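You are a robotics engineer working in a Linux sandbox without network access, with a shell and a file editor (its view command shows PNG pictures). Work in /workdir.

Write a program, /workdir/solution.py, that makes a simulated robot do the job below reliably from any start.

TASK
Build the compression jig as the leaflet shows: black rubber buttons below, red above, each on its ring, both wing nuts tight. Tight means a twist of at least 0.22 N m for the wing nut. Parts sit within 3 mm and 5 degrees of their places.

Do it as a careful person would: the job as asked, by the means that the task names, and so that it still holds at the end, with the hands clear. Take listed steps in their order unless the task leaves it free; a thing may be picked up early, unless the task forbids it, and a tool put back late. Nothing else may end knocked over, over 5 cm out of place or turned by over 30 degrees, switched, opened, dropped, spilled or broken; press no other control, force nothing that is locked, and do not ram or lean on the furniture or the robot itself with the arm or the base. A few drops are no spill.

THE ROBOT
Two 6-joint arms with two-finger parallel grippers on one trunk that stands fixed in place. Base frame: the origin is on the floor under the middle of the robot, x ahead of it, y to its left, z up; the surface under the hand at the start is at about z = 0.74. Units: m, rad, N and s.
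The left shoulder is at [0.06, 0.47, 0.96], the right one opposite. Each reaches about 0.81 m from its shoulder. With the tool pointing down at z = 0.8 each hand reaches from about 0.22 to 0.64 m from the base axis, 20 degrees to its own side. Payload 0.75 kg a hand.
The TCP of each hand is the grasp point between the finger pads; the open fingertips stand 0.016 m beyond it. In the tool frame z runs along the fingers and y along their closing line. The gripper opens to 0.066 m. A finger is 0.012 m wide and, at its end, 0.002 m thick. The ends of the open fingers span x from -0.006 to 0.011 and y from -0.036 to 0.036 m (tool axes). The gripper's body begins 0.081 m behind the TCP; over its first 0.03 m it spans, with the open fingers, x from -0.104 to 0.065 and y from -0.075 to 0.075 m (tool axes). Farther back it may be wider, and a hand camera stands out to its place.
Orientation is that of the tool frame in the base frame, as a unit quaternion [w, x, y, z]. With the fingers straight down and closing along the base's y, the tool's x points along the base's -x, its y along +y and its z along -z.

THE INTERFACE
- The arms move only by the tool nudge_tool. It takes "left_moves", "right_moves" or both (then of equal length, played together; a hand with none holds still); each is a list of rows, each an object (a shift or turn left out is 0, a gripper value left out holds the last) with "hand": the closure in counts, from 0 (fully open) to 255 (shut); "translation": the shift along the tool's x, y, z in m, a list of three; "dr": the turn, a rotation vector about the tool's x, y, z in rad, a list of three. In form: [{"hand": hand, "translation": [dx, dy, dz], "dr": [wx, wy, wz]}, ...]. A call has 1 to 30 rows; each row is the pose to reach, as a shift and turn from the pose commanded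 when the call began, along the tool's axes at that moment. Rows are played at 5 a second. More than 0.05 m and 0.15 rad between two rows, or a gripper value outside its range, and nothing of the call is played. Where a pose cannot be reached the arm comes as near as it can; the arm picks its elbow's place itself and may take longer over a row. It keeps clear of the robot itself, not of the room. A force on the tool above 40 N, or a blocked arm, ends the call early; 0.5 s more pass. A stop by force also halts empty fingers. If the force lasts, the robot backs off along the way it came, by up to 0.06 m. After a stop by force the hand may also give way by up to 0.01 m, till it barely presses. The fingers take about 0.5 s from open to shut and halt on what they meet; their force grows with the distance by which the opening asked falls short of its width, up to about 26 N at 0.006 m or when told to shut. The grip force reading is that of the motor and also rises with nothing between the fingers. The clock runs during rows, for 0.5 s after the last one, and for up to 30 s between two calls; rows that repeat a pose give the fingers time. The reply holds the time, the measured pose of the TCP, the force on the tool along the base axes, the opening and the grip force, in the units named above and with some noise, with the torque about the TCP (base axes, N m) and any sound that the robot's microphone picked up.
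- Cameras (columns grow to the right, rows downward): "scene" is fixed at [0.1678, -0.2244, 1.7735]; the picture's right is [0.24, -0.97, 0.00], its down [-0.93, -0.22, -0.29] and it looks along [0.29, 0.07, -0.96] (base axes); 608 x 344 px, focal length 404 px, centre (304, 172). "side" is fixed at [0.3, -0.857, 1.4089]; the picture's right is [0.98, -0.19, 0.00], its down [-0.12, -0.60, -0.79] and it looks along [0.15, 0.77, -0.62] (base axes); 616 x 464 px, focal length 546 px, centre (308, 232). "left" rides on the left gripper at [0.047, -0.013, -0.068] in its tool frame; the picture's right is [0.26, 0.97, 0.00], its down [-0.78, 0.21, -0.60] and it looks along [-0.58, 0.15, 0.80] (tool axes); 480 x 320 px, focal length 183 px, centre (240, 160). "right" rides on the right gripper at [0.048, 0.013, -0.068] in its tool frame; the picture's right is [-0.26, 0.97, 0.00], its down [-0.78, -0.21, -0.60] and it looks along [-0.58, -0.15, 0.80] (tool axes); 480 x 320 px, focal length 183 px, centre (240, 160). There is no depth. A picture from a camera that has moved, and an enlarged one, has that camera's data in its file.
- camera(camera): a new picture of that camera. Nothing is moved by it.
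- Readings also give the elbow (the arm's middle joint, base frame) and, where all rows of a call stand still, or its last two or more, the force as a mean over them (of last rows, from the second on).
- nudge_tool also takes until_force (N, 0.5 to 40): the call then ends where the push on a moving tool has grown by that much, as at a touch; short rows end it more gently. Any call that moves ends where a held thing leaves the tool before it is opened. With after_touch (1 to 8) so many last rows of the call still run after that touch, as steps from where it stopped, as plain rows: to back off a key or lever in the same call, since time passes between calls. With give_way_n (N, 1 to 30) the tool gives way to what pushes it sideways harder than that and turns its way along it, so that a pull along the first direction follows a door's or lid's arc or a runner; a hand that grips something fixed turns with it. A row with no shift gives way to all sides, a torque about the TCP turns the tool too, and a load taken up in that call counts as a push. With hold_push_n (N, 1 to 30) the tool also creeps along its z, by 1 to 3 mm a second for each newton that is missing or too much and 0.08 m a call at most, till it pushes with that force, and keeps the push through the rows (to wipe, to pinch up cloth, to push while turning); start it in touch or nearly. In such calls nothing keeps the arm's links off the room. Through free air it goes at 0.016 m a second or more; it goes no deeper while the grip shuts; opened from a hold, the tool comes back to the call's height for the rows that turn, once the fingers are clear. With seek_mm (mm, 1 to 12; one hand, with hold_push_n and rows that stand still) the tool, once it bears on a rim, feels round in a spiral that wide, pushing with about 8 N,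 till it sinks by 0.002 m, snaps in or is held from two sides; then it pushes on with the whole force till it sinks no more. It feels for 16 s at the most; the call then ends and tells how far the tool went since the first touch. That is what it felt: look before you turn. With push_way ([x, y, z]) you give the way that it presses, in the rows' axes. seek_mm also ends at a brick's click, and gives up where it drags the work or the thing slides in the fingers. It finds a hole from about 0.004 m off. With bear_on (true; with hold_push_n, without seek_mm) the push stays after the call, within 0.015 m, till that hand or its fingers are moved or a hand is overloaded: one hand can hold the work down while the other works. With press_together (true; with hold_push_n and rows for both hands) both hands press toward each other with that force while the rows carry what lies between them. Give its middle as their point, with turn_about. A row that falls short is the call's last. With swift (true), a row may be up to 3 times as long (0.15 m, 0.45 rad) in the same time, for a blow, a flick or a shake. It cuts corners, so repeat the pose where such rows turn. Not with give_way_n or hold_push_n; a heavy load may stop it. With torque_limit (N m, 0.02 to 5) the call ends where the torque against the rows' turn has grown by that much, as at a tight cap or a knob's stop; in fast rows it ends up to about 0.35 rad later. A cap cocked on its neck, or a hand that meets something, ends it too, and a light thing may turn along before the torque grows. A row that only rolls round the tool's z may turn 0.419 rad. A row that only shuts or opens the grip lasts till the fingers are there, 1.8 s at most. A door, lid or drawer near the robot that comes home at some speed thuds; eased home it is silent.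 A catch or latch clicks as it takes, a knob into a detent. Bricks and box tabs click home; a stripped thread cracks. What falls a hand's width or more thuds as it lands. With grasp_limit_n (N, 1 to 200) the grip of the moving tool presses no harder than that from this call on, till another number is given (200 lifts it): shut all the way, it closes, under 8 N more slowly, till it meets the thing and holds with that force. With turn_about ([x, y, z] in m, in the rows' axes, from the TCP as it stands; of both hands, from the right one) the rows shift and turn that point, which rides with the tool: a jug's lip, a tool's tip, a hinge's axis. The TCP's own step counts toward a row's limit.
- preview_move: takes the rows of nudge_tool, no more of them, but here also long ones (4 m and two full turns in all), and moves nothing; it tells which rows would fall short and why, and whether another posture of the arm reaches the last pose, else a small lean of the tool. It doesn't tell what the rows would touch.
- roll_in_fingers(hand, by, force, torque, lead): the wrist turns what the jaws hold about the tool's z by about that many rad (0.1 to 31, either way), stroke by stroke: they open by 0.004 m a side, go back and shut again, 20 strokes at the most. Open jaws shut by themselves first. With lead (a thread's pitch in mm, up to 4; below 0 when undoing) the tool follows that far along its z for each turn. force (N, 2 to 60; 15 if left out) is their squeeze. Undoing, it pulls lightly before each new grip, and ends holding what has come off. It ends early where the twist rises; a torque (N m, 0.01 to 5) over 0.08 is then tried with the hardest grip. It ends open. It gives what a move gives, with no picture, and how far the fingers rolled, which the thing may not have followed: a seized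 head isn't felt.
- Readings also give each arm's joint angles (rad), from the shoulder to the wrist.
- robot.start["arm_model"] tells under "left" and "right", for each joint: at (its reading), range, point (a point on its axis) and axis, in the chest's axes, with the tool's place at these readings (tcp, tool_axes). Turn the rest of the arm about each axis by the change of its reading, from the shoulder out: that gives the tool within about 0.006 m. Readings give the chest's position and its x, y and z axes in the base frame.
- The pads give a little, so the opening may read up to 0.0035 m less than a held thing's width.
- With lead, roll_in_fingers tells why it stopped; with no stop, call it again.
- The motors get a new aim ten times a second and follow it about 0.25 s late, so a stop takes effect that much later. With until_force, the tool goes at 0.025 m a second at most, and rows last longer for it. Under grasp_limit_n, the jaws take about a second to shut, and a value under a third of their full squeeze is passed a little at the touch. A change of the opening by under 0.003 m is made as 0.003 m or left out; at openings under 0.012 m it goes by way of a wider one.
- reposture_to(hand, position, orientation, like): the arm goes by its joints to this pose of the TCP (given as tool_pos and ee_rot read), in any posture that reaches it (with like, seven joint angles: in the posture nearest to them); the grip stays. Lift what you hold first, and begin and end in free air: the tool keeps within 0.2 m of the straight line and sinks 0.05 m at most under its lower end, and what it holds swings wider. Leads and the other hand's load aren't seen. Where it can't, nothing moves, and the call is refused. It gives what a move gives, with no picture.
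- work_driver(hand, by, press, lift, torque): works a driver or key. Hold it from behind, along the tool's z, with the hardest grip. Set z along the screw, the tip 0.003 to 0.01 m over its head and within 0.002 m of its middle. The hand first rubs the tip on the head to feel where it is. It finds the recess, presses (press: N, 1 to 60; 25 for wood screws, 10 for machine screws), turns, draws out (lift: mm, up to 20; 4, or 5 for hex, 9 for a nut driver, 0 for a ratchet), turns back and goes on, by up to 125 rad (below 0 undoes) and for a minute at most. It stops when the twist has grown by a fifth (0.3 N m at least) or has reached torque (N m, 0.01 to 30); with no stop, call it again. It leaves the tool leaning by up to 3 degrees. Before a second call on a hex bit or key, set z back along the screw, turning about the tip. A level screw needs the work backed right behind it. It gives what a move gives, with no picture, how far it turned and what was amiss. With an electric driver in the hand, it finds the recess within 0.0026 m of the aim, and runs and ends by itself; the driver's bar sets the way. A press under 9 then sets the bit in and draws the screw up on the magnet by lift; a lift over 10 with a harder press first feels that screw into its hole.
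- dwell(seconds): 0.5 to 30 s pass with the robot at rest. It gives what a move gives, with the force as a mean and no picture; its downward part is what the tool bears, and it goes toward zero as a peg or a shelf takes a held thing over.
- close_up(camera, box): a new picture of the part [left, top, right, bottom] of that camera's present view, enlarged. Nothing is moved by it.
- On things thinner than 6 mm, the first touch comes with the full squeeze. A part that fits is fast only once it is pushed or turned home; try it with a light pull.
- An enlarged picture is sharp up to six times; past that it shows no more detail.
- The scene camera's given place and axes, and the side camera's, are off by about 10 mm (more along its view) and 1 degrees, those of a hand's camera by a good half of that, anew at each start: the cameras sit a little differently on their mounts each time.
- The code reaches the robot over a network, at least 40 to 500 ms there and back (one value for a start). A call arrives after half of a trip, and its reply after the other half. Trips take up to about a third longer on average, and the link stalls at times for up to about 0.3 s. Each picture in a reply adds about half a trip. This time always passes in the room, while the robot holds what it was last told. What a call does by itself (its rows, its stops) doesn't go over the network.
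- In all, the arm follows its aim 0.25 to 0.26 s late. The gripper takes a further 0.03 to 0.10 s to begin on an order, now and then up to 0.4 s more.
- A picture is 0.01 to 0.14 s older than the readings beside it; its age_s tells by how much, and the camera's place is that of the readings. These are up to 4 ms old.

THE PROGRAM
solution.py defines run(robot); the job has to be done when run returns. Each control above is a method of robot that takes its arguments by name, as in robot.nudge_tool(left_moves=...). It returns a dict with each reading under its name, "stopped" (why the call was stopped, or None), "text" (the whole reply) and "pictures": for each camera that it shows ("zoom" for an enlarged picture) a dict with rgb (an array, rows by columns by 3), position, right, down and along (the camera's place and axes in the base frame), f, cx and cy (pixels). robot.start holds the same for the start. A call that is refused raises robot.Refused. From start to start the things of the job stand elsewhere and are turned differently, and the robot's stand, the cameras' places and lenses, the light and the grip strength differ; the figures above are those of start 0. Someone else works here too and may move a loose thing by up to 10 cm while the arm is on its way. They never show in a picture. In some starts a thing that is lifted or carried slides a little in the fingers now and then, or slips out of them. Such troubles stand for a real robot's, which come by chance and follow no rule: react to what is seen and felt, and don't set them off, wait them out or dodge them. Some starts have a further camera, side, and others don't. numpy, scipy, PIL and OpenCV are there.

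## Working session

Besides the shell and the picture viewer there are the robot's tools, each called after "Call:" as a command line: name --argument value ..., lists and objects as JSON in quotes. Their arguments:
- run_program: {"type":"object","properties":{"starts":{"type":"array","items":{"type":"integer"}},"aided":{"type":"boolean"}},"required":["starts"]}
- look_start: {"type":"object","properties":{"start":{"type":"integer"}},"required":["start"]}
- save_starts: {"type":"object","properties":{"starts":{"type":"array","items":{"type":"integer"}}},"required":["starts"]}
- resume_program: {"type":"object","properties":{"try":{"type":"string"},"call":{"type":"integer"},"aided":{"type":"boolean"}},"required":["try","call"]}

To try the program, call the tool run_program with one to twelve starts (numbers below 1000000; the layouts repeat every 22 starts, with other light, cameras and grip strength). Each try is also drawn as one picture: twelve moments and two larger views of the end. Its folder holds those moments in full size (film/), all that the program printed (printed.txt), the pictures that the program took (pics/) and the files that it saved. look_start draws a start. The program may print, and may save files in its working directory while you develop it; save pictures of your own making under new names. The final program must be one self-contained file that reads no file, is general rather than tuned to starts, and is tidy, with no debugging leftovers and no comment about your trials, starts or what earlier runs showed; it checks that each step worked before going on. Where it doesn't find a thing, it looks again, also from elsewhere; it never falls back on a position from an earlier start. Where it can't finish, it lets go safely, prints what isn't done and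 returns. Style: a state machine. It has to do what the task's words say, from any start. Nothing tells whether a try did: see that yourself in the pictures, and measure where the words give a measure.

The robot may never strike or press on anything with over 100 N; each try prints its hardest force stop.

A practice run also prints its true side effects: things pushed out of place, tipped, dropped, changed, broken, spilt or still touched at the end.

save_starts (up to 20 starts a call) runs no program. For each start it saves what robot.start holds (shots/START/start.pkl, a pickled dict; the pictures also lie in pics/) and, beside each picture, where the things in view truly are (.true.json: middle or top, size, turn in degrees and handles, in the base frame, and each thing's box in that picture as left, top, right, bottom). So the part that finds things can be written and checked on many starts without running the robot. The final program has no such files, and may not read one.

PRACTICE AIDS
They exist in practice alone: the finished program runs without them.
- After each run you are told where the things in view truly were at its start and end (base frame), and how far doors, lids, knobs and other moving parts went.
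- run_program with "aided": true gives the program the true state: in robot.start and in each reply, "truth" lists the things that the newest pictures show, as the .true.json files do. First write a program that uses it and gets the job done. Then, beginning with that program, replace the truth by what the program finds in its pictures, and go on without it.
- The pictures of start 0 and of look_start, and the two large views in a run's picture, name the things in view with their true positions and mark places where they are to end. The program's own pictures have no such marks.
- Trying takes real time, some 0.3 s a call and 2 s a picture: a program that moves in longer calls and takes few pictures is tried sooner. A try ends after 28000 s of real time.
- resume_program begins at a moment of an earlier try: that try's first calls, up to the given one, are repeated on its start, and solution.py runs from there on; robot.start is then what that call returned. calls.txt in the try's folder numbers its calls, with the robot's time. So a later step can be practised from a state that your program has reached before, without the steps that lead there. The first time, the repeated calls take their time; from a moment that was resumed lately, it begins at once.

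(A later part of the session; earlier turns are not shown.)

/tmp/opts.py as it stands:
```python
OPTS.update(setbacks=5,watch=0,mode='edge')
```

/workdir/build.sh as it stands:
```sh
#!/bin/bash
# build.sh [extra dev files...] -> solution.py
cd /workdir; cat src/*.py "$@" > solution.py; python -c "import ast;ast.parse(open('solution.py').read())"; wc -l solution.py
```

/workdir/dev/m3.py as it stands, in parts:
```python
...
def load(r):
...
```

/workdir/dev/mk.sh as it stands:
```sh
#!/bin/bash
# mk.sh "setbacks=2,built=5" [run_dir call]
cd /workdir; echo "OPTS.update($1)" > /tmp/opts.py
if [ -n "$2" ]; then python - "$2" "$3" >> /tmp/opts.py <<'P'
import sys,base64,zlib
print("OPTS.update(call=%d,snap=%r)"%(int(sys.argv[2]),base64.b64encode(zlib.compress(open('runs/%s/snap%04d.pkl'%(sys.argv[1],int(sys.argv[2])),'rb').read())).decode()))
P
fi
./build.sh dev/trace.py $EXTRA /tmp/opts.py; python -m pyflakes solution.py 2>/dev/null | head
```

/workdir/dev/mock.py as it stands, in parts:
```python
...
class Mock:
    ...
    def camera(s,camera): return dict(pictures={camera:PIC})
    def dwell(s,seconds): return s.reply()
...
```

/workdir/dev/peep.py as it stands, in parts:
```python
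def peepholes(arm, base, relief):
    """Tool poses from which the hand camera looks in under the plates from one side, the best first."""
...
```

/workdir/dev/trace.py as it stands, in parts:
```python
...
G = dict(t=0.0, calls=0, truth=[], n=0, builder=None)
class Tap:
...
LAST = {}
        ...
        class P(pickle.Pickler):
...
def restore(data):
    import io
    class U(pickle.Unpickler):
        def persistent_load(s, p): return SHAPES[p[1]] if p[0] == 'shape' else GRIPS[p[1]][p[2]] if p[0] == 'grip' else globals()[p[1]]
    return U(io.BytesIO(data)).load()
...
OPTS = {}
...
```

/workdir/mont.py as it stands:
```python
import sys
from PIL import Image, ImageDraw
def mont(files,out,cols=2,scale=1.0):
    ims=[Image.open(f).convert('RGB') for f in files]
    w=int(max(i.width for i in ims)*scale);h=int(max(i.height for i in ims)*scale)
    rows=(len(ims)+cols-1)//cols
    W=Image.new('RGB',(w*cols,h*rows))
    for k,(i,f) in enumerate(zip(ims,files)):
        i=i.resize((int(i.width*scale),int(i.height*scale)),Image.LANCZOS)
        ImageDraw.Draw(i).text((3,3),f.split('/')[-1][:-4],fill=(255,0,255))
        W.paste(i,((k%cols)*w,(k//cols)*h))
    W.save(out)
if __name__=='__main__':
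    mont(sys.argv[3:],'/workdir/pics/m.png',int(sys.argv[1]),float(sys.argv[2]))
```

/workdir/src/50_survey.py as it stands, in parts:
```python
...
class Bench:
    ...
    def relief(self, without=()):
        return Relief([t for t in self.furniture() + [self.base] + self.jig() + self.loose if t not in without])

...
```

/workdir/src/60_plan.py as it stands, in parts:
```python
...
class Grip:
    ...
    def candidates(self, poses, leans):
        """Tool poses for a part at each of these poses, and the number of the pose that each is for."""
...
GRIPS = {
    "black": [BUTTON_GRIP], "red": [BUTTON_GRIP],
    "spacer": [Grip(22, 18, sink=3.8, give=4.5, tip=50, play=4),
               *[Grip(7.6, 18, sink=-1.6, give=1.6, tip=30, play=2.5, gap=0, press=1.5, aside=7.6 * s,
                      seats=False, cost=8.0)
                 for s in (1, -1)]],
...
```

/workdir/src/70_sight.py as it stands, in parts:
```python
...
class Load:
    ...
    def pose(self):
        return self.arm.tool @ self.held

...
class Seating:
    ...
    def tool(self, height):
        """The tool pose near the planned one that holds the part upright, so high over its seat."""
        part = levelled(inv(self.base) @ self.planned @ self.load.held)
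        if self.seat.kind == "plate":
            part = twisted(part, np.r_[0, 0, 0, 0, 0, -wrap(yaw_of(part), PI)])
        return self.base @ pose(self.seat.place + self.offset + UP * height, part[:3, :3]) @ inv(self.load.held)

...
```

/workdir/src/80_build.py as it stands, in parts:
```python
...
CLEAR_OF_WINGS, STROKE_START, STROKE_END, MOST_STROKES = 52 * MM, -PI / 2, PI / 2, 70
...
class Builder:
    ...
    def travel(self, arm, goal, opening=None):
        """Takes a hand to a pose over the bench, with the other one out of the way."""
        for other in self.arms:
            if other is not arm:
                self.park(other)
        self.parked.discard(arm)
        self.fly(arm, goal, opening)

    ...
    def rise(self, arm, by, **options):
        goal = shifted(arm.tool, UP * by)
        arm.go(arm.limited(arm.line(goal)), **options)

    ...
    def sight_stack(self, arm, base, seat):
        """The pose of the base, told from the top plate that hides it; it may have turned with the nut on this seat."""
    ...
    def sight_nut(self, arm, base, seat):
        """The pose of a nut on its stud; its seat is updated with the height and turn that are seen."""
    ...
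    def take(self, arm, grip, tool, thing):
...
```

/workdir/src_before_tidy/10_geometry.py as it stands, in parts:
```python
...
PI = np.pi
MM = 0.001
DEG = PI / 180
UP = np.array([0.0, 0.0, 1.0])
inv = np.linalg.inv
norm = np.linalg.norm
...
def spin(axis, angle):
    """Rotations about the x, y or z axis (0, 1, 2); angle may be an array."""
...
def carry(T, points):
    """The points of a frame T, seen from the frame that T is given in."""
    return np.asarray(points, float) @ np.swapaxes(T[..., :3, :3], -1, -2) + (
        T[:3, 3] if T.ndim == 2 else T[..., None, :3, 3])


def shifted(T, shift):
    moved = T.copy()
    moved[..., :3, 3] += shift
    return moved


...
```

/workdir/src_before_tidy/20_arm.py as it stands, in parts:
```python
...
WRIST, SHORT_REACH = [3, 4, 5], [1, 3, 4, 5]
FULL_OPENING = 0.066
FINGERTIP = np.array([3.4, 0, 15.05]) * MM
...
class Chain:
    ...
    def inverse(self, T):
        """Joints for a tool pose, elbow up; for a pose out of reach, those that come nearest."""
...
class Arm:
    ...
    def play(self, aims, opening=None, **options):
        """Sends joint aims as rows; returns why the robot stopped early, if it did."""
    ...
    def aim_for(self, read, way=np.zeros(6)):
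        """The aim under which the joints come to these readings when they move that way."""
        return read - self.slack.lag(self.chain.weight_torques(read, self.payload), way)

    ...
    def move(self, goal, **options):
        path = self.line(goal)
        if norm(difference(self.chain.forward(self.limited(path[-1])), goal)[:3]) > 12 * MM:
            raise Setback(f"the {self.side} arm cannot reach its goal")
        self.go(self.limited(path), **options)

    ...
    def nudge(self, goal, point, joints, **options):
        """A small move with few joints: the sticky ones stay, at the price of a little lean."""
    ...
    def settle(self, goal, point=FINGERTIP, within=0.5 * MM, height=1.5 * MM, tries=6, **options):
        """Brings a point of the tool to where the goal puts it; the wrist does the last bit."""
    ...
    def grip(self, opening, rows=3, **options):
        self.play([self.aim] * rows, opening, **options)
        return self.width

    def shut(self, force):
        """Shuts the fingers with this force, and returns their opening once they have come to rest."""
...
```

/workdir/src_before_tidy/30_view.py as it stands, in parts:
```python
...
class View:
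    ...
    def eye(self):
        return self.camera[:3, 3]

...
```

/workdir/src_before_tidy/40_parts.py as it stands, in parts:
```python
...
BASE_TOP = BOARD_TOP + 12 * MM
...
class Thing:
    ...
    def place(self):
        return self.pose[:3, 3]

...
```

```bash
cd /workdir && cat src/70_sight.py; grep -n "class Bench" -A75 src/50_survey.py
```

```text
# ---------------------------------------------------------------- seeing with the hands

def viewpoints(arm, target, relief, room):
    """Tool poses from which the hand camera looks at a point with room to spare, the easiest first."""
    turns = np.array([R @ spin(1, lean * DEG) @ spin(0, roll * DEG) @ DOWN
                      for R in headings(20) for lean in (-45, -30, -15, 0, 15, 30) for roll in (-18, 0, 18)])
    ways = turns @ arm.mount[:3, :3] @ unit(np.array([0, -0.25, 1]))
    tools = np.vstack([pose(target - distance * ways - turns @ arm.mount[:3, 3], turns)[ways[:, 2] < -0.6]
                       for distance in (0.2, 0.235, 0.28)])
    q = arm.chain.inverse(tools)
    hand = np.vstack([finger_points(FULL_OPENING), body_points(arm.side)])
    good = (arm.reaches(q, 0.15) & (abs(q[:, 3]) < 1.1) & (abs(q[:, 5]) < 2.2)
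            & (relief.clearance(carry(tools, hand), coarse=True) > room))
    eyes = carry(tools[good], arm.mount[None, :3, 3])[:, 0] - target
    cost = norm(eyes, axis=1) / 0.1 - 2 * unit(eyes)[:, 2] + 0.3 * abs(q[good] - arm.q)[:, 3:].sum(1)
    return tools[good][cost.argsort()]


def best_fit(view, shape, guesses, reach, spread, others=(), anchor=None, reaches=(8, 5, 3, 2), tries=3, level=False):
    """Fits a shape right at the first guess, and unless that is good, at the likeliest poses round all guesses."""
    sights = [(view, shape, others)]
    near = Fit(sights, guesses[0], spread, anchor, (4, 3, 2, 2))
    if near.trust > 0.86:
        return near
    starts = guesses[:1] + [T for _, T in view.search(shape, guesses, reach, others, level)[:tries]]
    far = max((Fit(sights, T, spread, anchor, reaches) for T in starts), key=lambda fit: fit.evidence)
    return (far if far.evidence > near.evidence + 0.04 * near.count else near).shaken()


def fit_mount(arm):
    """Finds where the hand camera sits, from where it sees the fingers at three openings."""
    sights, tip = [], pose(FINGERTIP)
    for opening in (36 * MM, 50 * MM, FULL_OPENING):
        lines = finger_shapes(arm.grip(opening, rows=2))[0].lines
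        picture = arm.robot.close_up(camera=arm.side, box=[135, 75, 360, 225])["pictures"]["zoom"]
        sights.append((View(picture, NOMINAL_MOUNT[arm.side]),
                       Shape([], lines=[(a - FINGERTIP, b - FINGERTIP) for a, b in lines]), ()))
    view, shape, _ = sights[1]
    guesses = [shifted(tip, view.camera[:3, 2] * depth * MM) for depth in range(-12, 13, 3)]
    fits = [Fit(sights, T, [0.01] * 3 + [0.012] * 3, tip, reaches=(10, 6, 4, 3, 2, 2))
            for _, T in view.search(shape, guesses, 18 * MM, level=False, shrink=2)[:3]]
    fit = max(fits, key=lambda fit: fit.trust)
    if fit.trust > 0.7:
        arm.mount = tip @ inv(fit.pose) @ NOMINAL_MOUNT[arm.side]
    return fit.trust > 0.7


class Calibration:
    """Finds the offsets of the arms' joints, and the true place of the base, from views of the base."""

    JOINT_SPREAD = [0.02, 0.02, 0.02, 0.05, 0.05, 0.05]
    MOUNT_SPREAD = [0.5 * MM] * 3 + [0.5 * DEG] * 3
    PLAY = np.diag([0.5 * MM] * 3 + [0.2 * DEG] * 3)

    def __init__(self, arms, base):
        self.arms, self.base, self.surveyed = arms, base, state_of(base)
        self.mounts, self.sightings = {}, []
        self.spread = np.r_[15 * MM, 15 * MM, 2 * DEG, (self.JOINT_SPREAD + self.MOUNT_SPREAD) * len(arms)]
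        self.solution = np.zeros(len(self.spread))

    def readings(self, arm):
        return [read for seer, read, *_ in self.sightings if seer is arm]

    def next_view(self, arm, relief, tried):
        """The easiest view at first, and then the one whose joints are least like those tried before."""
        tools = viewpoints(arm, carry(self.base, UP * 15 * MM), relief, (35 if self.readings(arm) else 50) * MM)[:250]
        if not len(tools):
            raise Setback(f"the {arm.side} hand cannot get a view of the base")
        if not tried:
            return tools[0]
        apart = norm((arm.chain.inverse(tools)[:, None] - tried) * [1, 2, 1.5, 1.3, 1.5, 0.6], axis=-1).min(1)
        return tools[apart.argmax()]

    def add_view(self, arm):
        known = len(self.readings(arm))
        view = arm.look(carry(self.base, UP * 15 * MM), 0.11 if known else 0.15)
        guesses = [twisted(self.base, np.r_[view.camera[:3, 2] * depth * MM, 0, 0, yaw * DEG])
                   for depth in (-14, 0, 14) for yaw in range(-9, 10, 3)]
        fit = best_fit(view, SHAPES["base"], guesses, 0.03 if known else 0.06, [0.02] * 3 + [0.1] * 3,
                       reaches=(14, 10, 6, 4, 3, 2, 2))
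        if fit.trust > 0.65:
            self.mounts.setdefault(arm, arm.mount)
            weights = inv(np.linalg.cholesky(4 * inv(fit.information) + self.PLAY ** 2))
            self.sightings.append((arm, arm.read, inv(view.camera) @ fit.pose, weights))
            self.solution = least_squares(self.misses, self.solution, loss="soft_l1", f_scale=2).x
            self.base, settings = self.unpack(self.solution)
            for seer, (offsets, mount) in settings.items():
                seer.offsets, seer.mount = offsets, mount

    def unpack(self, solution):
        values, settings = solution * self.spread, {}
        for arm, own in zip(self.arms, values[3:].reshape(-1, 12)):
            if arm in self.mounts:
                settings[arm] = own[:6], twisted(pose(FINGERTIP), own[6:]) @ pose(-FINGERTIP) @ self.mounts[arm]
        return base_at(self.surveyed + values[:3]), settings

    def misses(self, solution):
        base, settings = self.unpack(solution)
        return np.concatenate([solution] + [
            weights @ difference(arm.chain.forward(read + settings[arm][0]) @ settings[arm][1] @ T, base)
            for arm, read, T, weights in self.sightings])


class Load:
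    """A part in a hand; held is its pose in the tool's frame."""

    def __init__(self, arm, grip, thing):
        self.arm, self.grip, self.kind, self.shape = arm, grip, thing.kind, thing.shape
        self.held, self.doubts = grip.settled(inv(arm.tool) @ thing.pose), 0

    @property
    def pose(self):
        return self.arm.tool @ self.held

    @property
    def foot(self):
        """The middle of the part's underside, in the tool's frame."""
        heights = self.shape.corners[:, 2]
        return carry(self.held, UP * (heights.min() if self.pose[2, 2] > 0 else heights.max()))

    def points(self):
        low, high = self.shape.corners.min(0), self.shape.corners.max(0)
        grid = np.meshgrid(np.linspace(low[0], high[0], 15), np.linspace(low[1], high[1], 5), [low[2], high[2]])
        return carry(self.held, np.stack(grid, -1).reshape(-1, 3) if self.kind == "plate" else self.shape.corners)

    def is_held(self):
        return -self.grip.slack < self.arm.width - self.grip.width < 3.5 * MM

    def sight(self, nearby=None):
        """Sees how the part lies between the fingers, where it may have slid or swung."""
        if not self.is_held():
            raise Setback(f"the {self.kind} is not in the fingers as it should be")
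        view = self.arm.look(self.held[:3, 3], self.shape.radius + 7 * MM, pose())
        swings = (0,) if self.kind in BUTTONS else (0, -4, 4, -9, 9) if self.kind == "plate" else (0, -12, 12, -25, 25)
        guesses = [twisted(self.held, np.r_[0, 0, 0, 0, swing * DEG, 0]) for swing in swings]
        if self.kind == "nut":
            guesses = [T @ pose(R=R) for T in guesses for R in spin(2, np.array([0, -15, 15]) * DEG)]
        turns = [0.2] * 3 if self.kind == "nut" else [0.02] * 3 if self.kind in BUTTONS else [0.06, 0.3, 0.06]
        spread = [3 * MM, 0.5 * MM, 2 * MM] + turns
        others = [(nearby.shape, inv(self.arm.tool) @ nearby.pose)] if nearby else []
        fit = best_fit(view, self.shape, guesses, 6 * MM, spread, others, self.held, (12, 8, 5, 3, 2, 2), tries=5)
        if fit.trust > 0.45:
            self.held = fit.pose
        return fit.trust > 0.45


class Seating:
    """The fine moves that bring a load to a seat of the base, as that hand has just seen it."""

    def __init__(self, load, base, seat, planned):
        self.load, self.arm, self.base, self.seat, self.planned = load, load.arm, base, seat, planned
        self.offset = np.zeros(3)

    def tool(self, height):
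        """The tool pose near the planned one that holds the part upright, so high over its seat."""
        part = levelled(inv(self.base) @ self.planned @ self.load.held)
        if self.seat.kind == "plate":
            part = twisted(part, np.r_[0, 0, 0, 0, 0, -wrap(yaw_of(part), PI)])
        return self.base @ pose(self.seat.place + self.offset + UP * height, part[:3, :3]) @ inv(self.load.held)

    def miss(self):
        """Where the part is, relative to its seat."""
        return carry(inv(self.base), self.load.pose[:3, 3]) - self.seat.place

    def overreach(self):
        """How far the fingertips stand out below the part."""
        tool = self.tool(0)
        lowest = carry(tool, finger_points(self.arm.width))[:, 2].min()
        return max(carry(tool, self.load.foot)[2] - lowest, 0)

    def set_on_ring(self):
        arm, load = self.arm, self.load
        arm.move(self.tool(self.overreach() + 6 * MM), pace=0.01)
        load.sight(Thing("base", self.base))
        for _ in range(3):
            rest = self.overreach()
            arm.settle(self.tool(rest + 4.5 * MM), load.foot, within=1.0 * MM, height=3 * MM, tries=3)
            arm.nudge(self.tool(rest + 0.5 * MM), load.foot, SHORT_REACH, pace=0.003, free=False)
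            arm.settle(self.tool(rest + 0.5 * MM), load.foot, within=0.5 * MM, height=1.5 * MM, tries=3, free=False)
            load.sight(Thing("base", self.base))
            if norm(self.miss()[:2]) < 0.85 * MM and self.miss()[2] < rest + 3.5 * MM:
                return
        if norm(self.miss()[:2]) > 2 * MM or self.miss()[2] > rest + 5 * MM:
            raise Setback(f"the {load.kind} button does not go to its ring")

    def is_on(self, top):
        """Whether the stud is well inside the part's hole, or both studs if it is a plate."""
        if self.miss()[2] > top - 3.2 * MM:
            return False
        self.load.sight(Thing("base", self.base))
        span = STUD_X * MM if self.load.kind == "plate" else 5 * MM
        return self.miss()[2] + span * np.sin(lean_of(inv(self.base) @ self.load.pose)) < top - 3.2 * MM

    @staticmethod
    def likeliest(failures):
        """Where the stud most likely is, from where it was seen, given the places at which the part did not sink."""
        spots = np.mgrid[-4:4.1:0.5, -4:4.1:0.5].reshape(2, -1).T * MM
        odds = np.exp(-(norm(spots, axis=1) / (2.5 * MM)) ** 2)
        for failure in failures:
            odds *= 1 - 0.8 * np.exp(-(norm(spots - failure, axis=1) / (1.4 * MM)) ** 2)
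        return spots[odds.argmax()]

    def stir(self, goal, radius, twist):
        """Moves the part in a small circle while it bears on the stud."""
        angles, hub = np.arange(10) * PI / 4, pose(carry(goal, self.load.foot))
        rounds = pose(radius * spin(2, angles)[..., 0], spin(2, twist * np.sin(1.6 * angles)))
        tools = np.vstack([hub @ rounds @ inv(hub) @ goal, [goal]])
        self.arm.go(self.arm.limited(self.arm.chain.inverse(tools)), pace=radius, free=False)

    def slip_on(self, top):
        """Bears the part lightly on the stud's top, at one likely place after another, till it sinks."""
        arm, load = self.arm, self.load
        heavy, failures, drift = load.kind == "plate", [], np.zeros(2)
        for attempt in range(6):
            self.offset[:2] = self.likeliest(failures) - drift
            arm.move(self.tool(top + 7 * MM), pace=0.01)
            if not load.sight(Thing("base", self.base)):
                raise Setback(f"the {load.kind} is not to be seen in the fingers")
            arm.settle(self.tool(top + 4 * MM), load.foot, within=(1.0 if heavy else 0.6) * MM, height=2.5 * MM,
                       tries=4)
            goal = self.tool(top - (9 if heavy else 6) * MM)
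            arm.nudge(goal, load.foot, SHORT_REACH, pace=0.0025, free=False)
            if self.is_on(top):
                return
            failures.append(self.miss()[:2])
            drift += (np.clip(failures[-1] - self.offset[:2], -2 * MM, 2 * MM) - drift) / (attempt + 1.5)
            for radius in () if load.kind == "nut" else (2.5 * MM, 4 * MM):
                self.stir(goal, radius, heavy * (-1) ** attempt * radius / 0.12)
                if self.is_on(top):
                    return
        raise Setback(f"the {load.kind} does not go onto the stud")

    def slide_down(self, rest):
        arm, load = self.arm, self.load
        rest += self.overreach()
        self.offset = self.miss() * [0.5, 0.5, 0]
        for _ in range(4):
            arm.move(self.tool(rest - 1.5 * MM), pace=0.005, free=False)
            if self.miss()[2] < rest + 3 * MM and load.kind != "plate":
                return
            load.sight()
            if self.miss()[2] < rest + 3 * MM and lean_of(inv(self.base) @ load.pose) < 3 * DEG:
                return
            arm.move(self.tool(self.miss()[2] + 2 * MM), pace=0.003, free=False)
        raise Setback(f"the {load.kind} sticks on its way down")
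203:class Bench:
204-    """What is known of the things on the table, and the fixed camera that surveys them."""
205-
206-    def __init__(self, robot):
207-        self.robot = robot
208-        self.camera = self.board = self.slab = self.base = None
209-        self.fixtures, self.loose, self.decoys, self.clutter = [], [], [], {}
210-        self.seats, self.built = leaflet_seats(), []
211-
212-    def jig(self):
213-        """The parts that are on the base already."""
214-        return [Thing(seat.kind, self.base.pose @ seat.pose) for seat in self.built]
215-
216-    def furniture(self):
217-        return [self.slab, Thing("beam", pose()), *self.fixtures]
218-
219-    def relief(self, without=()):
220-        return Relief([t for t in self.furniture() + [self.base] + self.jig() + self.loose if t not in without])
221-
222-    def ground(self):
223-        """The surfaces that a loose part may rest on, apart from the washers' pegs."""
224-        return self.relief(without=self.loose + [thing for thing in self.fixtures if thing.kind == "peg"])
225-
226-    def blockers(self, without=None):
227-        return [(t.shape, t.pose) for t in [self.base] + self.jig() + self.loose if t is not without]
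228-
229-    def open_seats(self):
230-        return [seat for seat in self.seats if seat not in self.built]
231-
232-    def missing(self, kind):
233-        return sum(seat.kind == kind for seat in self.open_seats())
234-
235-    def photograph(self):
236-        """The fixed camera's whole picture and enlargements that cover the board, which is found at first use."""
237-        wide = self.robot.camera(camera="scene")["pictures"]["scene"]
238-        first = self.board is None
239-        if first:
240-            camera = pose(wide["position"], proper(np.array([wide["right"], wide["down"], wide["along"]]).T))
241-            view = View(wide, camera)
242-            guesses = [pose([0.5, 0, BOARD_TOP], R) for R in spin(2, np.arange(-20, 21, 2) * DEG)]
243-            board = Fit([(view, BOARD_RIM, ())], view.search(BOARD_RIM, guesses, 0.25)[0][1], [0.03] * 6).pose
244-        else:
245-            camera, board = self.camera, self.board.pose
246-        views = [View(wide, camera)]
247-        for middle in carry(inv(camera) @ board, [(x, y, 0) for x in (-0.11, 0.11) for y in (-0.3, 0, 0.3)]):
248-            tile = self.robot.close_up(camera="scene", box=zoom_box(wide, middle, 0.155))
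249-            views.append(View(tile["pictures"]["zoom"], camera))
250-        if first:
251-            fit = Fit([(view, BOARD_RIM, ()) for view in views[1:]], board, [0.03] * 6, reaches=(6, 4, 3, 2))
252-            if fit.support < 0.5:
253-                raise Setback("the board is not to be seen")
254-            self.board = Thing("board", pose([*fit.pose[:2, 3], BOARD_TOP], spin(2, yaw_of(fit.pose))))
255-            self.camera = self.board.pose @ inv(fit.pose) @ camera
256-            for view in views:
257-                view.camera = self.camera
258-        return views
259-
260-    def survey(self, load, more_views=()):
261-        """Finds the base and all the parts that are still loose, except the load of a hand."""
262-        views = self.photograph() + list(more_views)
263-        overview, self.slab = Overview(views, self.board.pose), self.board
264-        first = not self.fixtures
265-        self.find_base(overview)
266-        if first:
267-            self.fixtures.append(overview.leaflet())
268-        self.loose = []
269-        for kind in ("plate", "red", "spacer", "washer", "black", "nut"):
270-            known = self.jig() + self.loose
271-            if kind in ("plate", "nut"):
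272-                known += [self.base] + [thing for thing in self.fixtures[1:] if kind == "nut"]
273-            else:
274-                known = [thing for thing in known if thing.kind != "plate"]
275-            ground = self.relief(without=self.loose)
276-            if first and kind in STANDS:
277-                ground.fine += np.ptp(SHAPES[STANDS[kind]].corners[:, 2])
278-            count = self.missing(kind) - bool(load and load.kind == kind)
```

```bash
cd /workdir && dev/mk.sh "setbacks=3,watch=0,built=0"; awk '{print $4}' runs/032_start131/calls.txt | sed -n 960,1187p | uniq -c | awk '{printf "%s%s ", $1, substr($2,1,1)}'; sed -n '985p;1000p;1010p;1020p' runs/032_start131/calls.txt
```

```text
2560 solution.py
7n 1c 17n 1c 18n 1c 22n 2c 1n 1c 20n 1c 4n 1c 6n 1c 5n 1c 11n 1c 4n 1c 2n 1c 3n 2c 3n 1c 6c 1n 2c 3n 1c 6c 1n 2c 1n 1c 9n 1c 1n 1c 3n 2c 1n 1c 13n 1c 4n 1c 3n 2c 1n 1c 13n 1c 2n 1c 3n 985 1595.9 s close_up
1000 1613.6 s nudge_tool
1010 1628.9 s nudge_tool
1020 1637.8 s nudge_tool
```

Call:
run_program --starts '[131]' --aided true

```text
start 131: the program ran to its end; ended at 89 s after 52 calls; force stops 0; side effects: none; picture: runs/038_start131/film.png
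truly, at the start (base frame, m): compression jig base middle [0.441, -0.16, 0.79], turned 106.0 degrees; brass spacer middle [0.257, -0.238, 0.757], turned 89.0 degrees; brass spacer middle [0.308, 0.09, 0.757], turned 174.0 degrees; black rubber button middle [0.307, -0.349, 0.758], turned 145.0 degrees; black rubber button middle [0.448, -0.526, 0.758], turned -53.0 degrees; black rubber button middle [0.248, -0.413, 0.758], turned -14.0 degrees; pressure plate middle [0.415, 0.04, 0.766], turned -90.0 degrees; brass spacer middle [0.319, 0.151, 0.757], turned 136.0 degrees; brass spacer middle [0.287, 0.035, 0.757], turned 111.0 degrees; red rubber button middle [0.326, -0.211, 0.758], turned -168.0 degrees; red rubber button middle [0.395, -0.414, 0.758], turned 152.0 degrees; red rubber button middle [0.34, -0.503, 0.758], turned 130.0 degrees; pressure plate middle [0.5, 0.04, 0.766], turned -90.0 degrees; thick washer middle [0.48, -0.35, 0.762], turned -90.0 degrees; thick washer middle [0.48, -0.41, 0.762], turned -90.0 degrees; wing nut middle [0.436, -0.329, 0.76], turned 90.0 degrees
truly, at the end (base frame, m): compression jig base middle [0.441, -0.16, 0.79], turned 106.0 degrees; brass spacer middle [0.257, -0.238, 0.757], turned 89.0 degrees; brass spacer middle [0.308, 0.09, 0.757], turned 174.0 degrees; black rubber button middle [0.307, -0.349, 0.758], turned 145.0 degrees; black rubber button middle [0.448, -0.526, 0.758], turned -53.0 degrees; black rubber button middle [0.248, -0.413, 0.758], turned -14.0 degrees; pressure plate middle [0.415, 0.04, 0.766], turned -90.0 degrees; brass spacer middle [0.319, 0.151, 0.757], turned 136.0 degrees; brass spacer middle [0.287, 0.035, 0.757], turned 111.0 degrees; red rubber button middle [0.326,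 -0.211, 0.758], turned -168.0 degrees; red rubber button middle [0.395, -0.414, 0.758], turned 152.0 degrees; red rubber button middle [0.34, -0.503, 0.758], turned 130.0 degrees; pressure plate middle [0.5, 0.04, 0.766], turned -90.0 degrees; thick washer middle [0.48, -0.35, 0.762], turned -90.0 degrees; thick washer middle [0.48, -0.41, 0.762], turned -90.0 degrees; wing nut middle [0.436, -0.329, 0.76], turned 90.0 degrees
```

```bash
cd /workdir && ls runs/038_start131/*.pkl && cat > dev/lab.py <<'EOF'


def lab_setup(robot):
    import base64, zlib
    tap = Tap(robot)
    b = restore(zlib.decompress(base64.b64decode(OPTS['snap'])))
    for o in [b, b.bench] + b.arms: o.robot = tap
    G['builder'] = b
    r = tap.dwell(seconds=0.5)
    for a in b.arms:
        a.wide['rgb'] = np.zeros((320, 480, 3), np.uint8); a.take(r); a.aim = a.read.copy(); a.aim_known = False; a.opening = a.width
    t = tap.camera(camera='scene')['truth']
    B = [x for x in t if x['name'].startswith('compression jig base')][0]
    b.bench.base.pose = pose(B['centre'][:2] + [BASE_TOP], spin(2, B['yaw'] * DEG)); LAST['base'] = b.bench.base.pose
    b.bench.loose, b.bench.built = [], list(b.bench.seats)
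    for s in b.bench.built:
        if s.kind == 'nut':
            n = [x for x in t if x['name'].startswith('wing') and norm(np.array(x['centre'][:2]) - carry(b.bench.base.pose, s.place)[:2]) < .02]
            if n: s.pose = pose(s.place, spin(2, (n[0]['yaw'] - B['yaw']) * DEG))
    b.parked = {a for a in b.arms if a.tool[2, 3] > .92}
    return b


def true_offsets(truth):
    B = [x for x in truth if x['name'].startswith('compression jig base')]
    if not B: return {}
    base = pose(B[0]['centre'][:2] + [BASE_TOP], spin(2, B[0]['yaw'] * DEG)); out = {'yaw': (B[0]['yaw'], 0)}
    for x in truth:
        if 'button' in x['name']:
            p = carry(inv(base), np.array(x['centre'])) * 1e3
            out['%s%+d' % (x['name'][0], round(p[0] / 36))] = (p[0] - 36 * round(p[0] / 36), p[1])
    return out


def peek(b, tag, want='b+1'):
    arm = b.arms[1]; P = peepholes(arm, b.bench.base.pose, b.bench.relief()); out = {}
    if arm.tool[2, 3] < .85: arm.grip(CLEAR_OF_WINGS); b.rise(arm, 40 * MM, pace=0.014)
    for k in (0, 1, 2, 3, 5, 8):
        b.travel(arm, shifted(P[k], UP * 4 * MM), FULL_OPENING)
        for cam in ('right', 'scene'): out.update(true_offsets(b.robot.camera(camera=cam)['truth']))
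        if want in out: break
    print('%4.0f' % G['t'], tag, k, ' '.join('%s[%.1f,%.1f]' % (k, *v) for k, v in sorted(out.items())), flush=True)
    b.rise(arm, 70 * MM, pace=0.02)


def grab(b, end):
    seat = [s for s in b.bench.built if s.kind == 'nut' and s.place[0] * end > 0][0]
    hub, base, arm = GRIPS['nut'][0], b.bench.base.pose, b.arms[1]
    def hold(nut, at=STROKE_START):
        tools = hub.candidates(nut[None], np.zeros(1))[0]
        return tools[abs(arm.chain.sign * arm.chain.inverse(tools)[:, 5] - at).argmin()]
    b.travel(arm, shifted(hold(base @ seat.pose), UP * 32 * MM), CLEAR_OF_WINGS)
    base = b.sight_stack(arm, base, seat); nut = b.sight_nut(arm, base, seat)
    arm.move(hold(nut), pace=0.008); nut = b.sight_nut(arm, base, seat)
    arm.settle(hold(nut), within=0.8 * MM, height=1.2 * MM, tries=3); arm.shut(hub.force)
    arm.nudge(shifted(arm.tool, -UP * 0.8 * MM), FINGERTIP, SHORT_REACH, free=False)
    return arm, seat, base


def release(b, arm):
    arm.play([arm.aim_for(arm.read)] * 3, CLEAR_OF_WINGS); b.rise(arm, 35 * MM, pace=0.014)


def run(robot):
    try: experiment(lab_setup(robot))
    except Exception: print(traceback.format_exc()[-900:])
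EOF
cat > /tmp/exp.py <<'EOF'


def experiment(b):
    peek(b, 'start')
    left = b.arms[0]
    t0 = G['t']
    while G['t'] - t0 < 80:
        left.play([left.aim + np.eye(6)[5] * 0.1 * np.sin(k * PI / 5) for k in range(1, 31)])
    peek(b, 'other arm moved 80 s')
    arm, seat, base = grab(b, 1)
    t0 = G['t']
    while G['t'] - t0 < 80: arm.play([arm.aim] * 30)
    release(b, arm)
    peek(b, 'held + nut 80 s')
    arm, seat, base = grab(b, -1)
    t0 = G['t']
    while G['t'] - t0 < 80: arm.play([arm.aim] * 30)
    release(b, arm)
    peek(b, 'held - nut 80 s')
EOF
cat > dev/lab.sh <<'EOF'
#!/bin/bash
# lab.sh run_dir call experiment.py
cd /workdir; EXTRA="dev/peep.py dev/lab.py $3" dev/mk.sh "watch=0" $1 $2
EOF
chmod +x dev/lab.sh; dev/lab.sh 038_start131 51 /tmp/exp.py
```

```text
runs/038_start131/moves.pkl
runs/038_start131/snap0051.pkl
runs/038_start131/views.pkl
2684 solution.py
```

Call:
resume_program --try "032_start131" --call 1067 --aided true

```text
start 131: the program ran to its end; ended at 2038 s after 121 calls; force stops 0; side effects: none; picture: runs/039_start131/film.png
truly, at the start (base frame, m): compression jig base middle [0.441, -0.16, 0.79], turned 106.0 degrees; brass spacer middle [0.257, -0.238, 0.757], turned 89.0 degrees; brass spacer middle [0.308, 0.09, 0.757], turned 174.0 degrees; black rubber button middle [0.307, -0.349, 0.758], turned 145.0 degrees; black rubber button middle [0.448, -0.526, 0.758], turned -53.0 degrees; black rubber button middle [0.248, -0.413, 0.758], turned -14.0 degrees; pressure plate middle [0.415, 0.04, 0.766], turned -90.0 degrees; brass spacer middle [0.319, 0.151, 0.757], turned 136.0 degrees; brass spacer middle [0.287, 0.035, 0.757], turned 111.0 degrees; red rubber button middle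 [0.326, -0.211, 0.758], turned -168.0 degrees; red rubber button middle [0.395, -0.414, 0.758], turned 152.0 degrees; red rubber button middle [0.34, -0.503, 0.758], turned 130.0 degrees; pressure plate middle [0.5, 0.04, 0.766], turned -90.0 degrees; thick washer middle [0.48, -0.35, 0.762], turned -90.0 degrees; thick washer middle [0.48, -0.41, 0.762], turned -90.0 degrees; wing nut middle [0.436, -0.329, 0.76], turned 90.0 degrees
truly, at the end (base frame, m): compression jig base middle [0.362, -0.085, 0.79], turned 119.0 degrees; black rubber button middle [0.362, -0.047, 0.77], turned 77.0 degrees; pressure plate middle [0.362, -0.085, 0.78], turned 119.0 degrees; pressure plate middle [0.362, -0.085, 0.8], turned -62.0 degrees; thick washer middle [0.329, -0.023, 0.807], turned -77.0 degrees; thick washer middle [0.395, -0.146, 0.806], turned -68.0 degrees; wing nut middle [0.396, -0.146, 0.818], turned -15.0 degrees; wing nut middle [0.328, -0.023, 0.819], turned 11.0 degrees; compression jig kit board middle [0.395, -0.19, 0.752], turned -90.0 degrees; leaflet middle [0.696, -0.235, 0.873], turned -86.0 degrees; red banana plug middle [0.502, 0.195, 0.746], turned -90.0 degrees; red banana plug middle [0.502, 0.235, 0.746], turned -90.0 degrees; red test lead middle [0.656, 0.215, 0.743]; yellow banana plug middle [0.502, 0.28, 0.746], turned -90.0 degrees; yellow banana plug middle [0.502, 0.32, 0.746], turned -90.0 degrees; yellow test lead middle [0.656, 0.3, 0.743]
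1708 start 5 b+0[0.0,0.0] b+1[-0.8,-4.0] b-1[1.1,0.4] r+0[-0.5,-0.9] r+1[0.2,-0.0] r-1[0.2,0.9] yaw[118.0,0.0]
1808 other arm moved 80 s 5 b+0[0.0,0.0] b+1[-0.8,-4.0] b-1[1.1,0.4] r+0[-0.5,-0.9] r+1[0.2,-0.0] r-1[0.2,0.9] yaw[118.0,0.0]
1926 held + nut 80 s 5 b+0[0.0,0.0] b+1[-2.2,-15.3] b-1[1.5,-0.3] r+0[-0.5,-0.9] r+1[0.2,-0.6] r-1[-0.2,0.6] yaw[119.0,0.0]
2035 held - nut 80 s 1 b+0[0.0,0.0] b+1[-2.8,-18.4] b-1[1.5,-0.3] r+0[-0.1,-2.2] r+1[-0.3,-1.5] r-1[0.6,0.2] yaw[119.0,0.0]
```

```bash
cd /workdir && find . -iname "*leaf*" | head; ls pics | head -50; ls runs | head -8; ls runs/001*/ runs/001*/pics 2>/dev/null | head -40
```

```text
c0.png
c1.png
c2.png
c3.png
m.png
mont0.png
mont1.png
002_start0
003_start0
004_start0
005_start0
005_start5
006_start5
007_start5
008_start5
```

```bash
cd /workdir && ls runs/002_start0 runs/002_start0/pics runs/003_start0/pics | head -70; cat runs/002_start0/solution.py | head -40
```

```text
runs/002_start0:
calls.txt
film
film.png
pics
printed.txt
solution.py

runs/002_start0/pics:
000_left.json
000_left.png
000_right.json
000_right.png
000_scene.json
000_scene.png
000_side.json
000_side.png
001_zoom.json
001_zoom.png
002_zoom.json
002_zoom.png
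003_zoom.json
003_zoom.png
004_zoom.json
004_zoom.png
005_zoom.json
005_zoom.png
006_zoom.json
006_zoom.png
007_zoom.json
007_zoom.png
008_zoom.json
008_zoom.png

runs/003_start0/pics:
000_left.json
000_left.png
000_right.json
000_right.png
000_scene.json
000_scene.png
000_side.json
000_side.png
003_right.json
003_right.png
from PIL import Image
def run(robot):
    print(robot.start.keys())
    print(robot.start['text'])
    print(robot.start['arm_model'])
    print(robot.start.get('truth'))
    r=robot.close_up(camera='scene',box=[200,0,375,95])
    print(r['text'])
    r=robot.close_up(camera='side',box=[370,50,616,300])
    r=robot.close_up(camera='side',box=[420,80,520,160])
    r=robot.close_up(camera='side',box=[270,150,390,260])
    r=robot.close_up(camera='side',box=[340,280,450,360])
    r=robot.close_up(camera='side',box=[230,160,310,240])
    r=robot.close_up(camera='scene',box=[165,80,300,200])
    r=robot.close_up(camera='left',box=[80,200,240,320])
    print({k:v for k,v in r['pictures']['zoom'].items() if k!='rgb'}, r['pictures']['zoom']['rgb'].shape)
```

```bash
cd /workdir && python mont.py 2 0.9 runs/002_start0/pics/001_zoom.png runs/002_start0/pics/002_zoom.png
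```

```text
(no output)
```

View /workdir/pics/m.png

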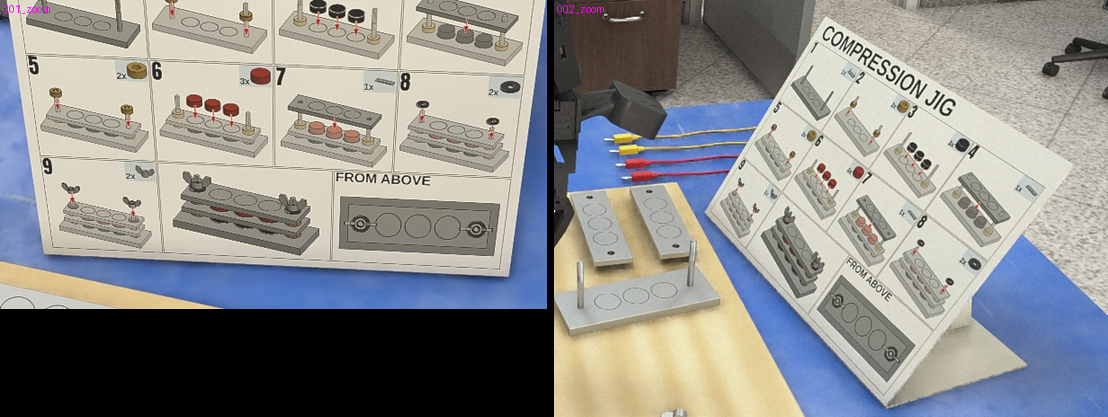

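```bash
cd /workdir && ./build.sh >/dev/null && cat > dev/nuts.py <<'EOF'
import sys,pickle,glob,re,numpy as np
sys.path.insert(0,'.')
for run in sys.argv[1:]:
  for d in sorted(glob.glob('runs/'+run)):
    try: V=pickle.load(open(d+'/views.pkl','rb'))
    except Exception: continue
    tr=open(d+'/trace.txt').read()
    if 'FINISH' not in tr: continue
    scr=[int(m) for m in re.findall(r'#(\d+) (?:SCREW|FINISH)',tr)]
    peak=[(int(c),float(t)) for c,t in re.findall(r'#(\d+) +roll \S+ Tz (\S+)',tr)]
    out=[]
    for a,b in list(zip(scr,scr[1:]))[-4:]:
        rows=[]
        for v in V:
            if a<=v[0]<=b+3:
                B=[x for x in v[6] if x['name'].startswith('compression')]
                if not B: continue
                c,s=np.cos(np.radians(B[0]['yaw'])),np.sin(np.radians(B[0]['yaw']))
                r={}
                for x in v[6]:
                    if x['name'].startswith('wing'):
                        e=np.sign((x['centre'][0]-B[0]['centre'][0])*c+(x['centre'][1]-B[0]['centre'][1])*s)
                        r[e]=(x['yaw']-B[0]['yaw'])%360
                rows.append((B[0]['yaw'],r))
        if not rows: continue
        P=[t for c,t in peak if a<=c<=b]
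        f=lambda r:','.join('%s%.0f'%('+' if e>0 else '-',y) for e,y in sorted(r.items()))
        out.append('[%s>%s b%.0f pk%.2f n%d]'%(f(rows[0][1]),f(rows[-1][1]),rows[-1][0]-rows[0][0],max(P or [0]),sum(t>.27 for t in P)))
    print(d[5:],' '.join(out))
EOF
python dev/nuts.py '02[5-9]*' '030*'
```

```text
025_start0 [-159>-160 b-2 pk0.41 n1] [-160>-164 b0 pk0.43 n8] [-164>-165 b-3 pk0.45 n14] [-165>-167 b-1 pk0.64 n14]
025_start1 [-324>-325 b0 pk0.00 n0] [-325>-197 b-8 pk0.74 n1] [-197>-188 b-48 pk0.49 n1] [-188>-177 b0 pk0.74 n6]
025_start6 [+269>+64 b-6 pk0.96 n2] [+64>+74 b0 pk0.41 n11] [+74>+74 b0 pk0.46 n1] [+74>+75 b-1 pk0.60 n10]
026_start6 [+269>+34 b-1 pk0.22 n0] [+34>+34 b0 pk0.15 n0] [+34>+254 b0 pk0.58 n16] [+254>+254 b0 pk0.48 n21]
027_start12 [-24>-24 b-1 pk0.69 n7] [-24>-19 b-1 pk0.80 n5] [-19>-16 b-3 pk0.82 n7] [-16>-16 b-1 pk0.79 n8]
027_start13 [-117>-117 b-1 pk0.69 n4] [-117>-118 b-3 pk0.72 n7] [-118>-118 b0 pk0.00 n0] [-118>-110 b-1 pk0.72 n5]
027_start14 [+183>+78 b-1 pk0.63 n20] [+78>+78 b0 pk0.64 n6] [+78>+78 b0 pk0.67 n4] [+78>+71 b0 pk0.69 n5]
027_start16 [-237>-238 b-1 pk0.68 n5] [-238>-237 b-4 pk0.89 n7] [-237>-237 b-3 pk0.00 n0] [-237>-238 b-1 pk0.94 n6]
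027_start17 [+186>+91 b0 pk0.64 n12] [+91>+92 b-2 pk0.67 n28] [+92>+91 b0 pk0.66 n5] [+91>+89 b-1 pk0.91 n4]
027_start3 [-242>-86 b0 pk0.78 n7] [-86>-86 b-2 pk0.63 n27] [-86>-84 b-1 pk0.73 n6] [-84>-84 b0 pk0.64 n3]
027_start7 [+2>+224 b-2 pk0.64 n49] [+224>+224 b-6 pk0.68 n7] [+224>+224 b0 pk0.00 n0] [+224>+215 b0 pk0.63 n5]
027_start9 [-17>-306 b-1 pk0.81 n27] [-306>-306 b-1 pk0.89 n6] [-306>-304 b-1 pk1.06 n6] [-304>-305 b-1 pk0.86 n7]
029_start26 [+4>+6 b-2 pk0.95 n22] [+6>+4 b-3 pk0.86 n4] [+4>+2 b-2 pk0.78 n6] [+2>+2 b-1 pk0.83 n5]
```

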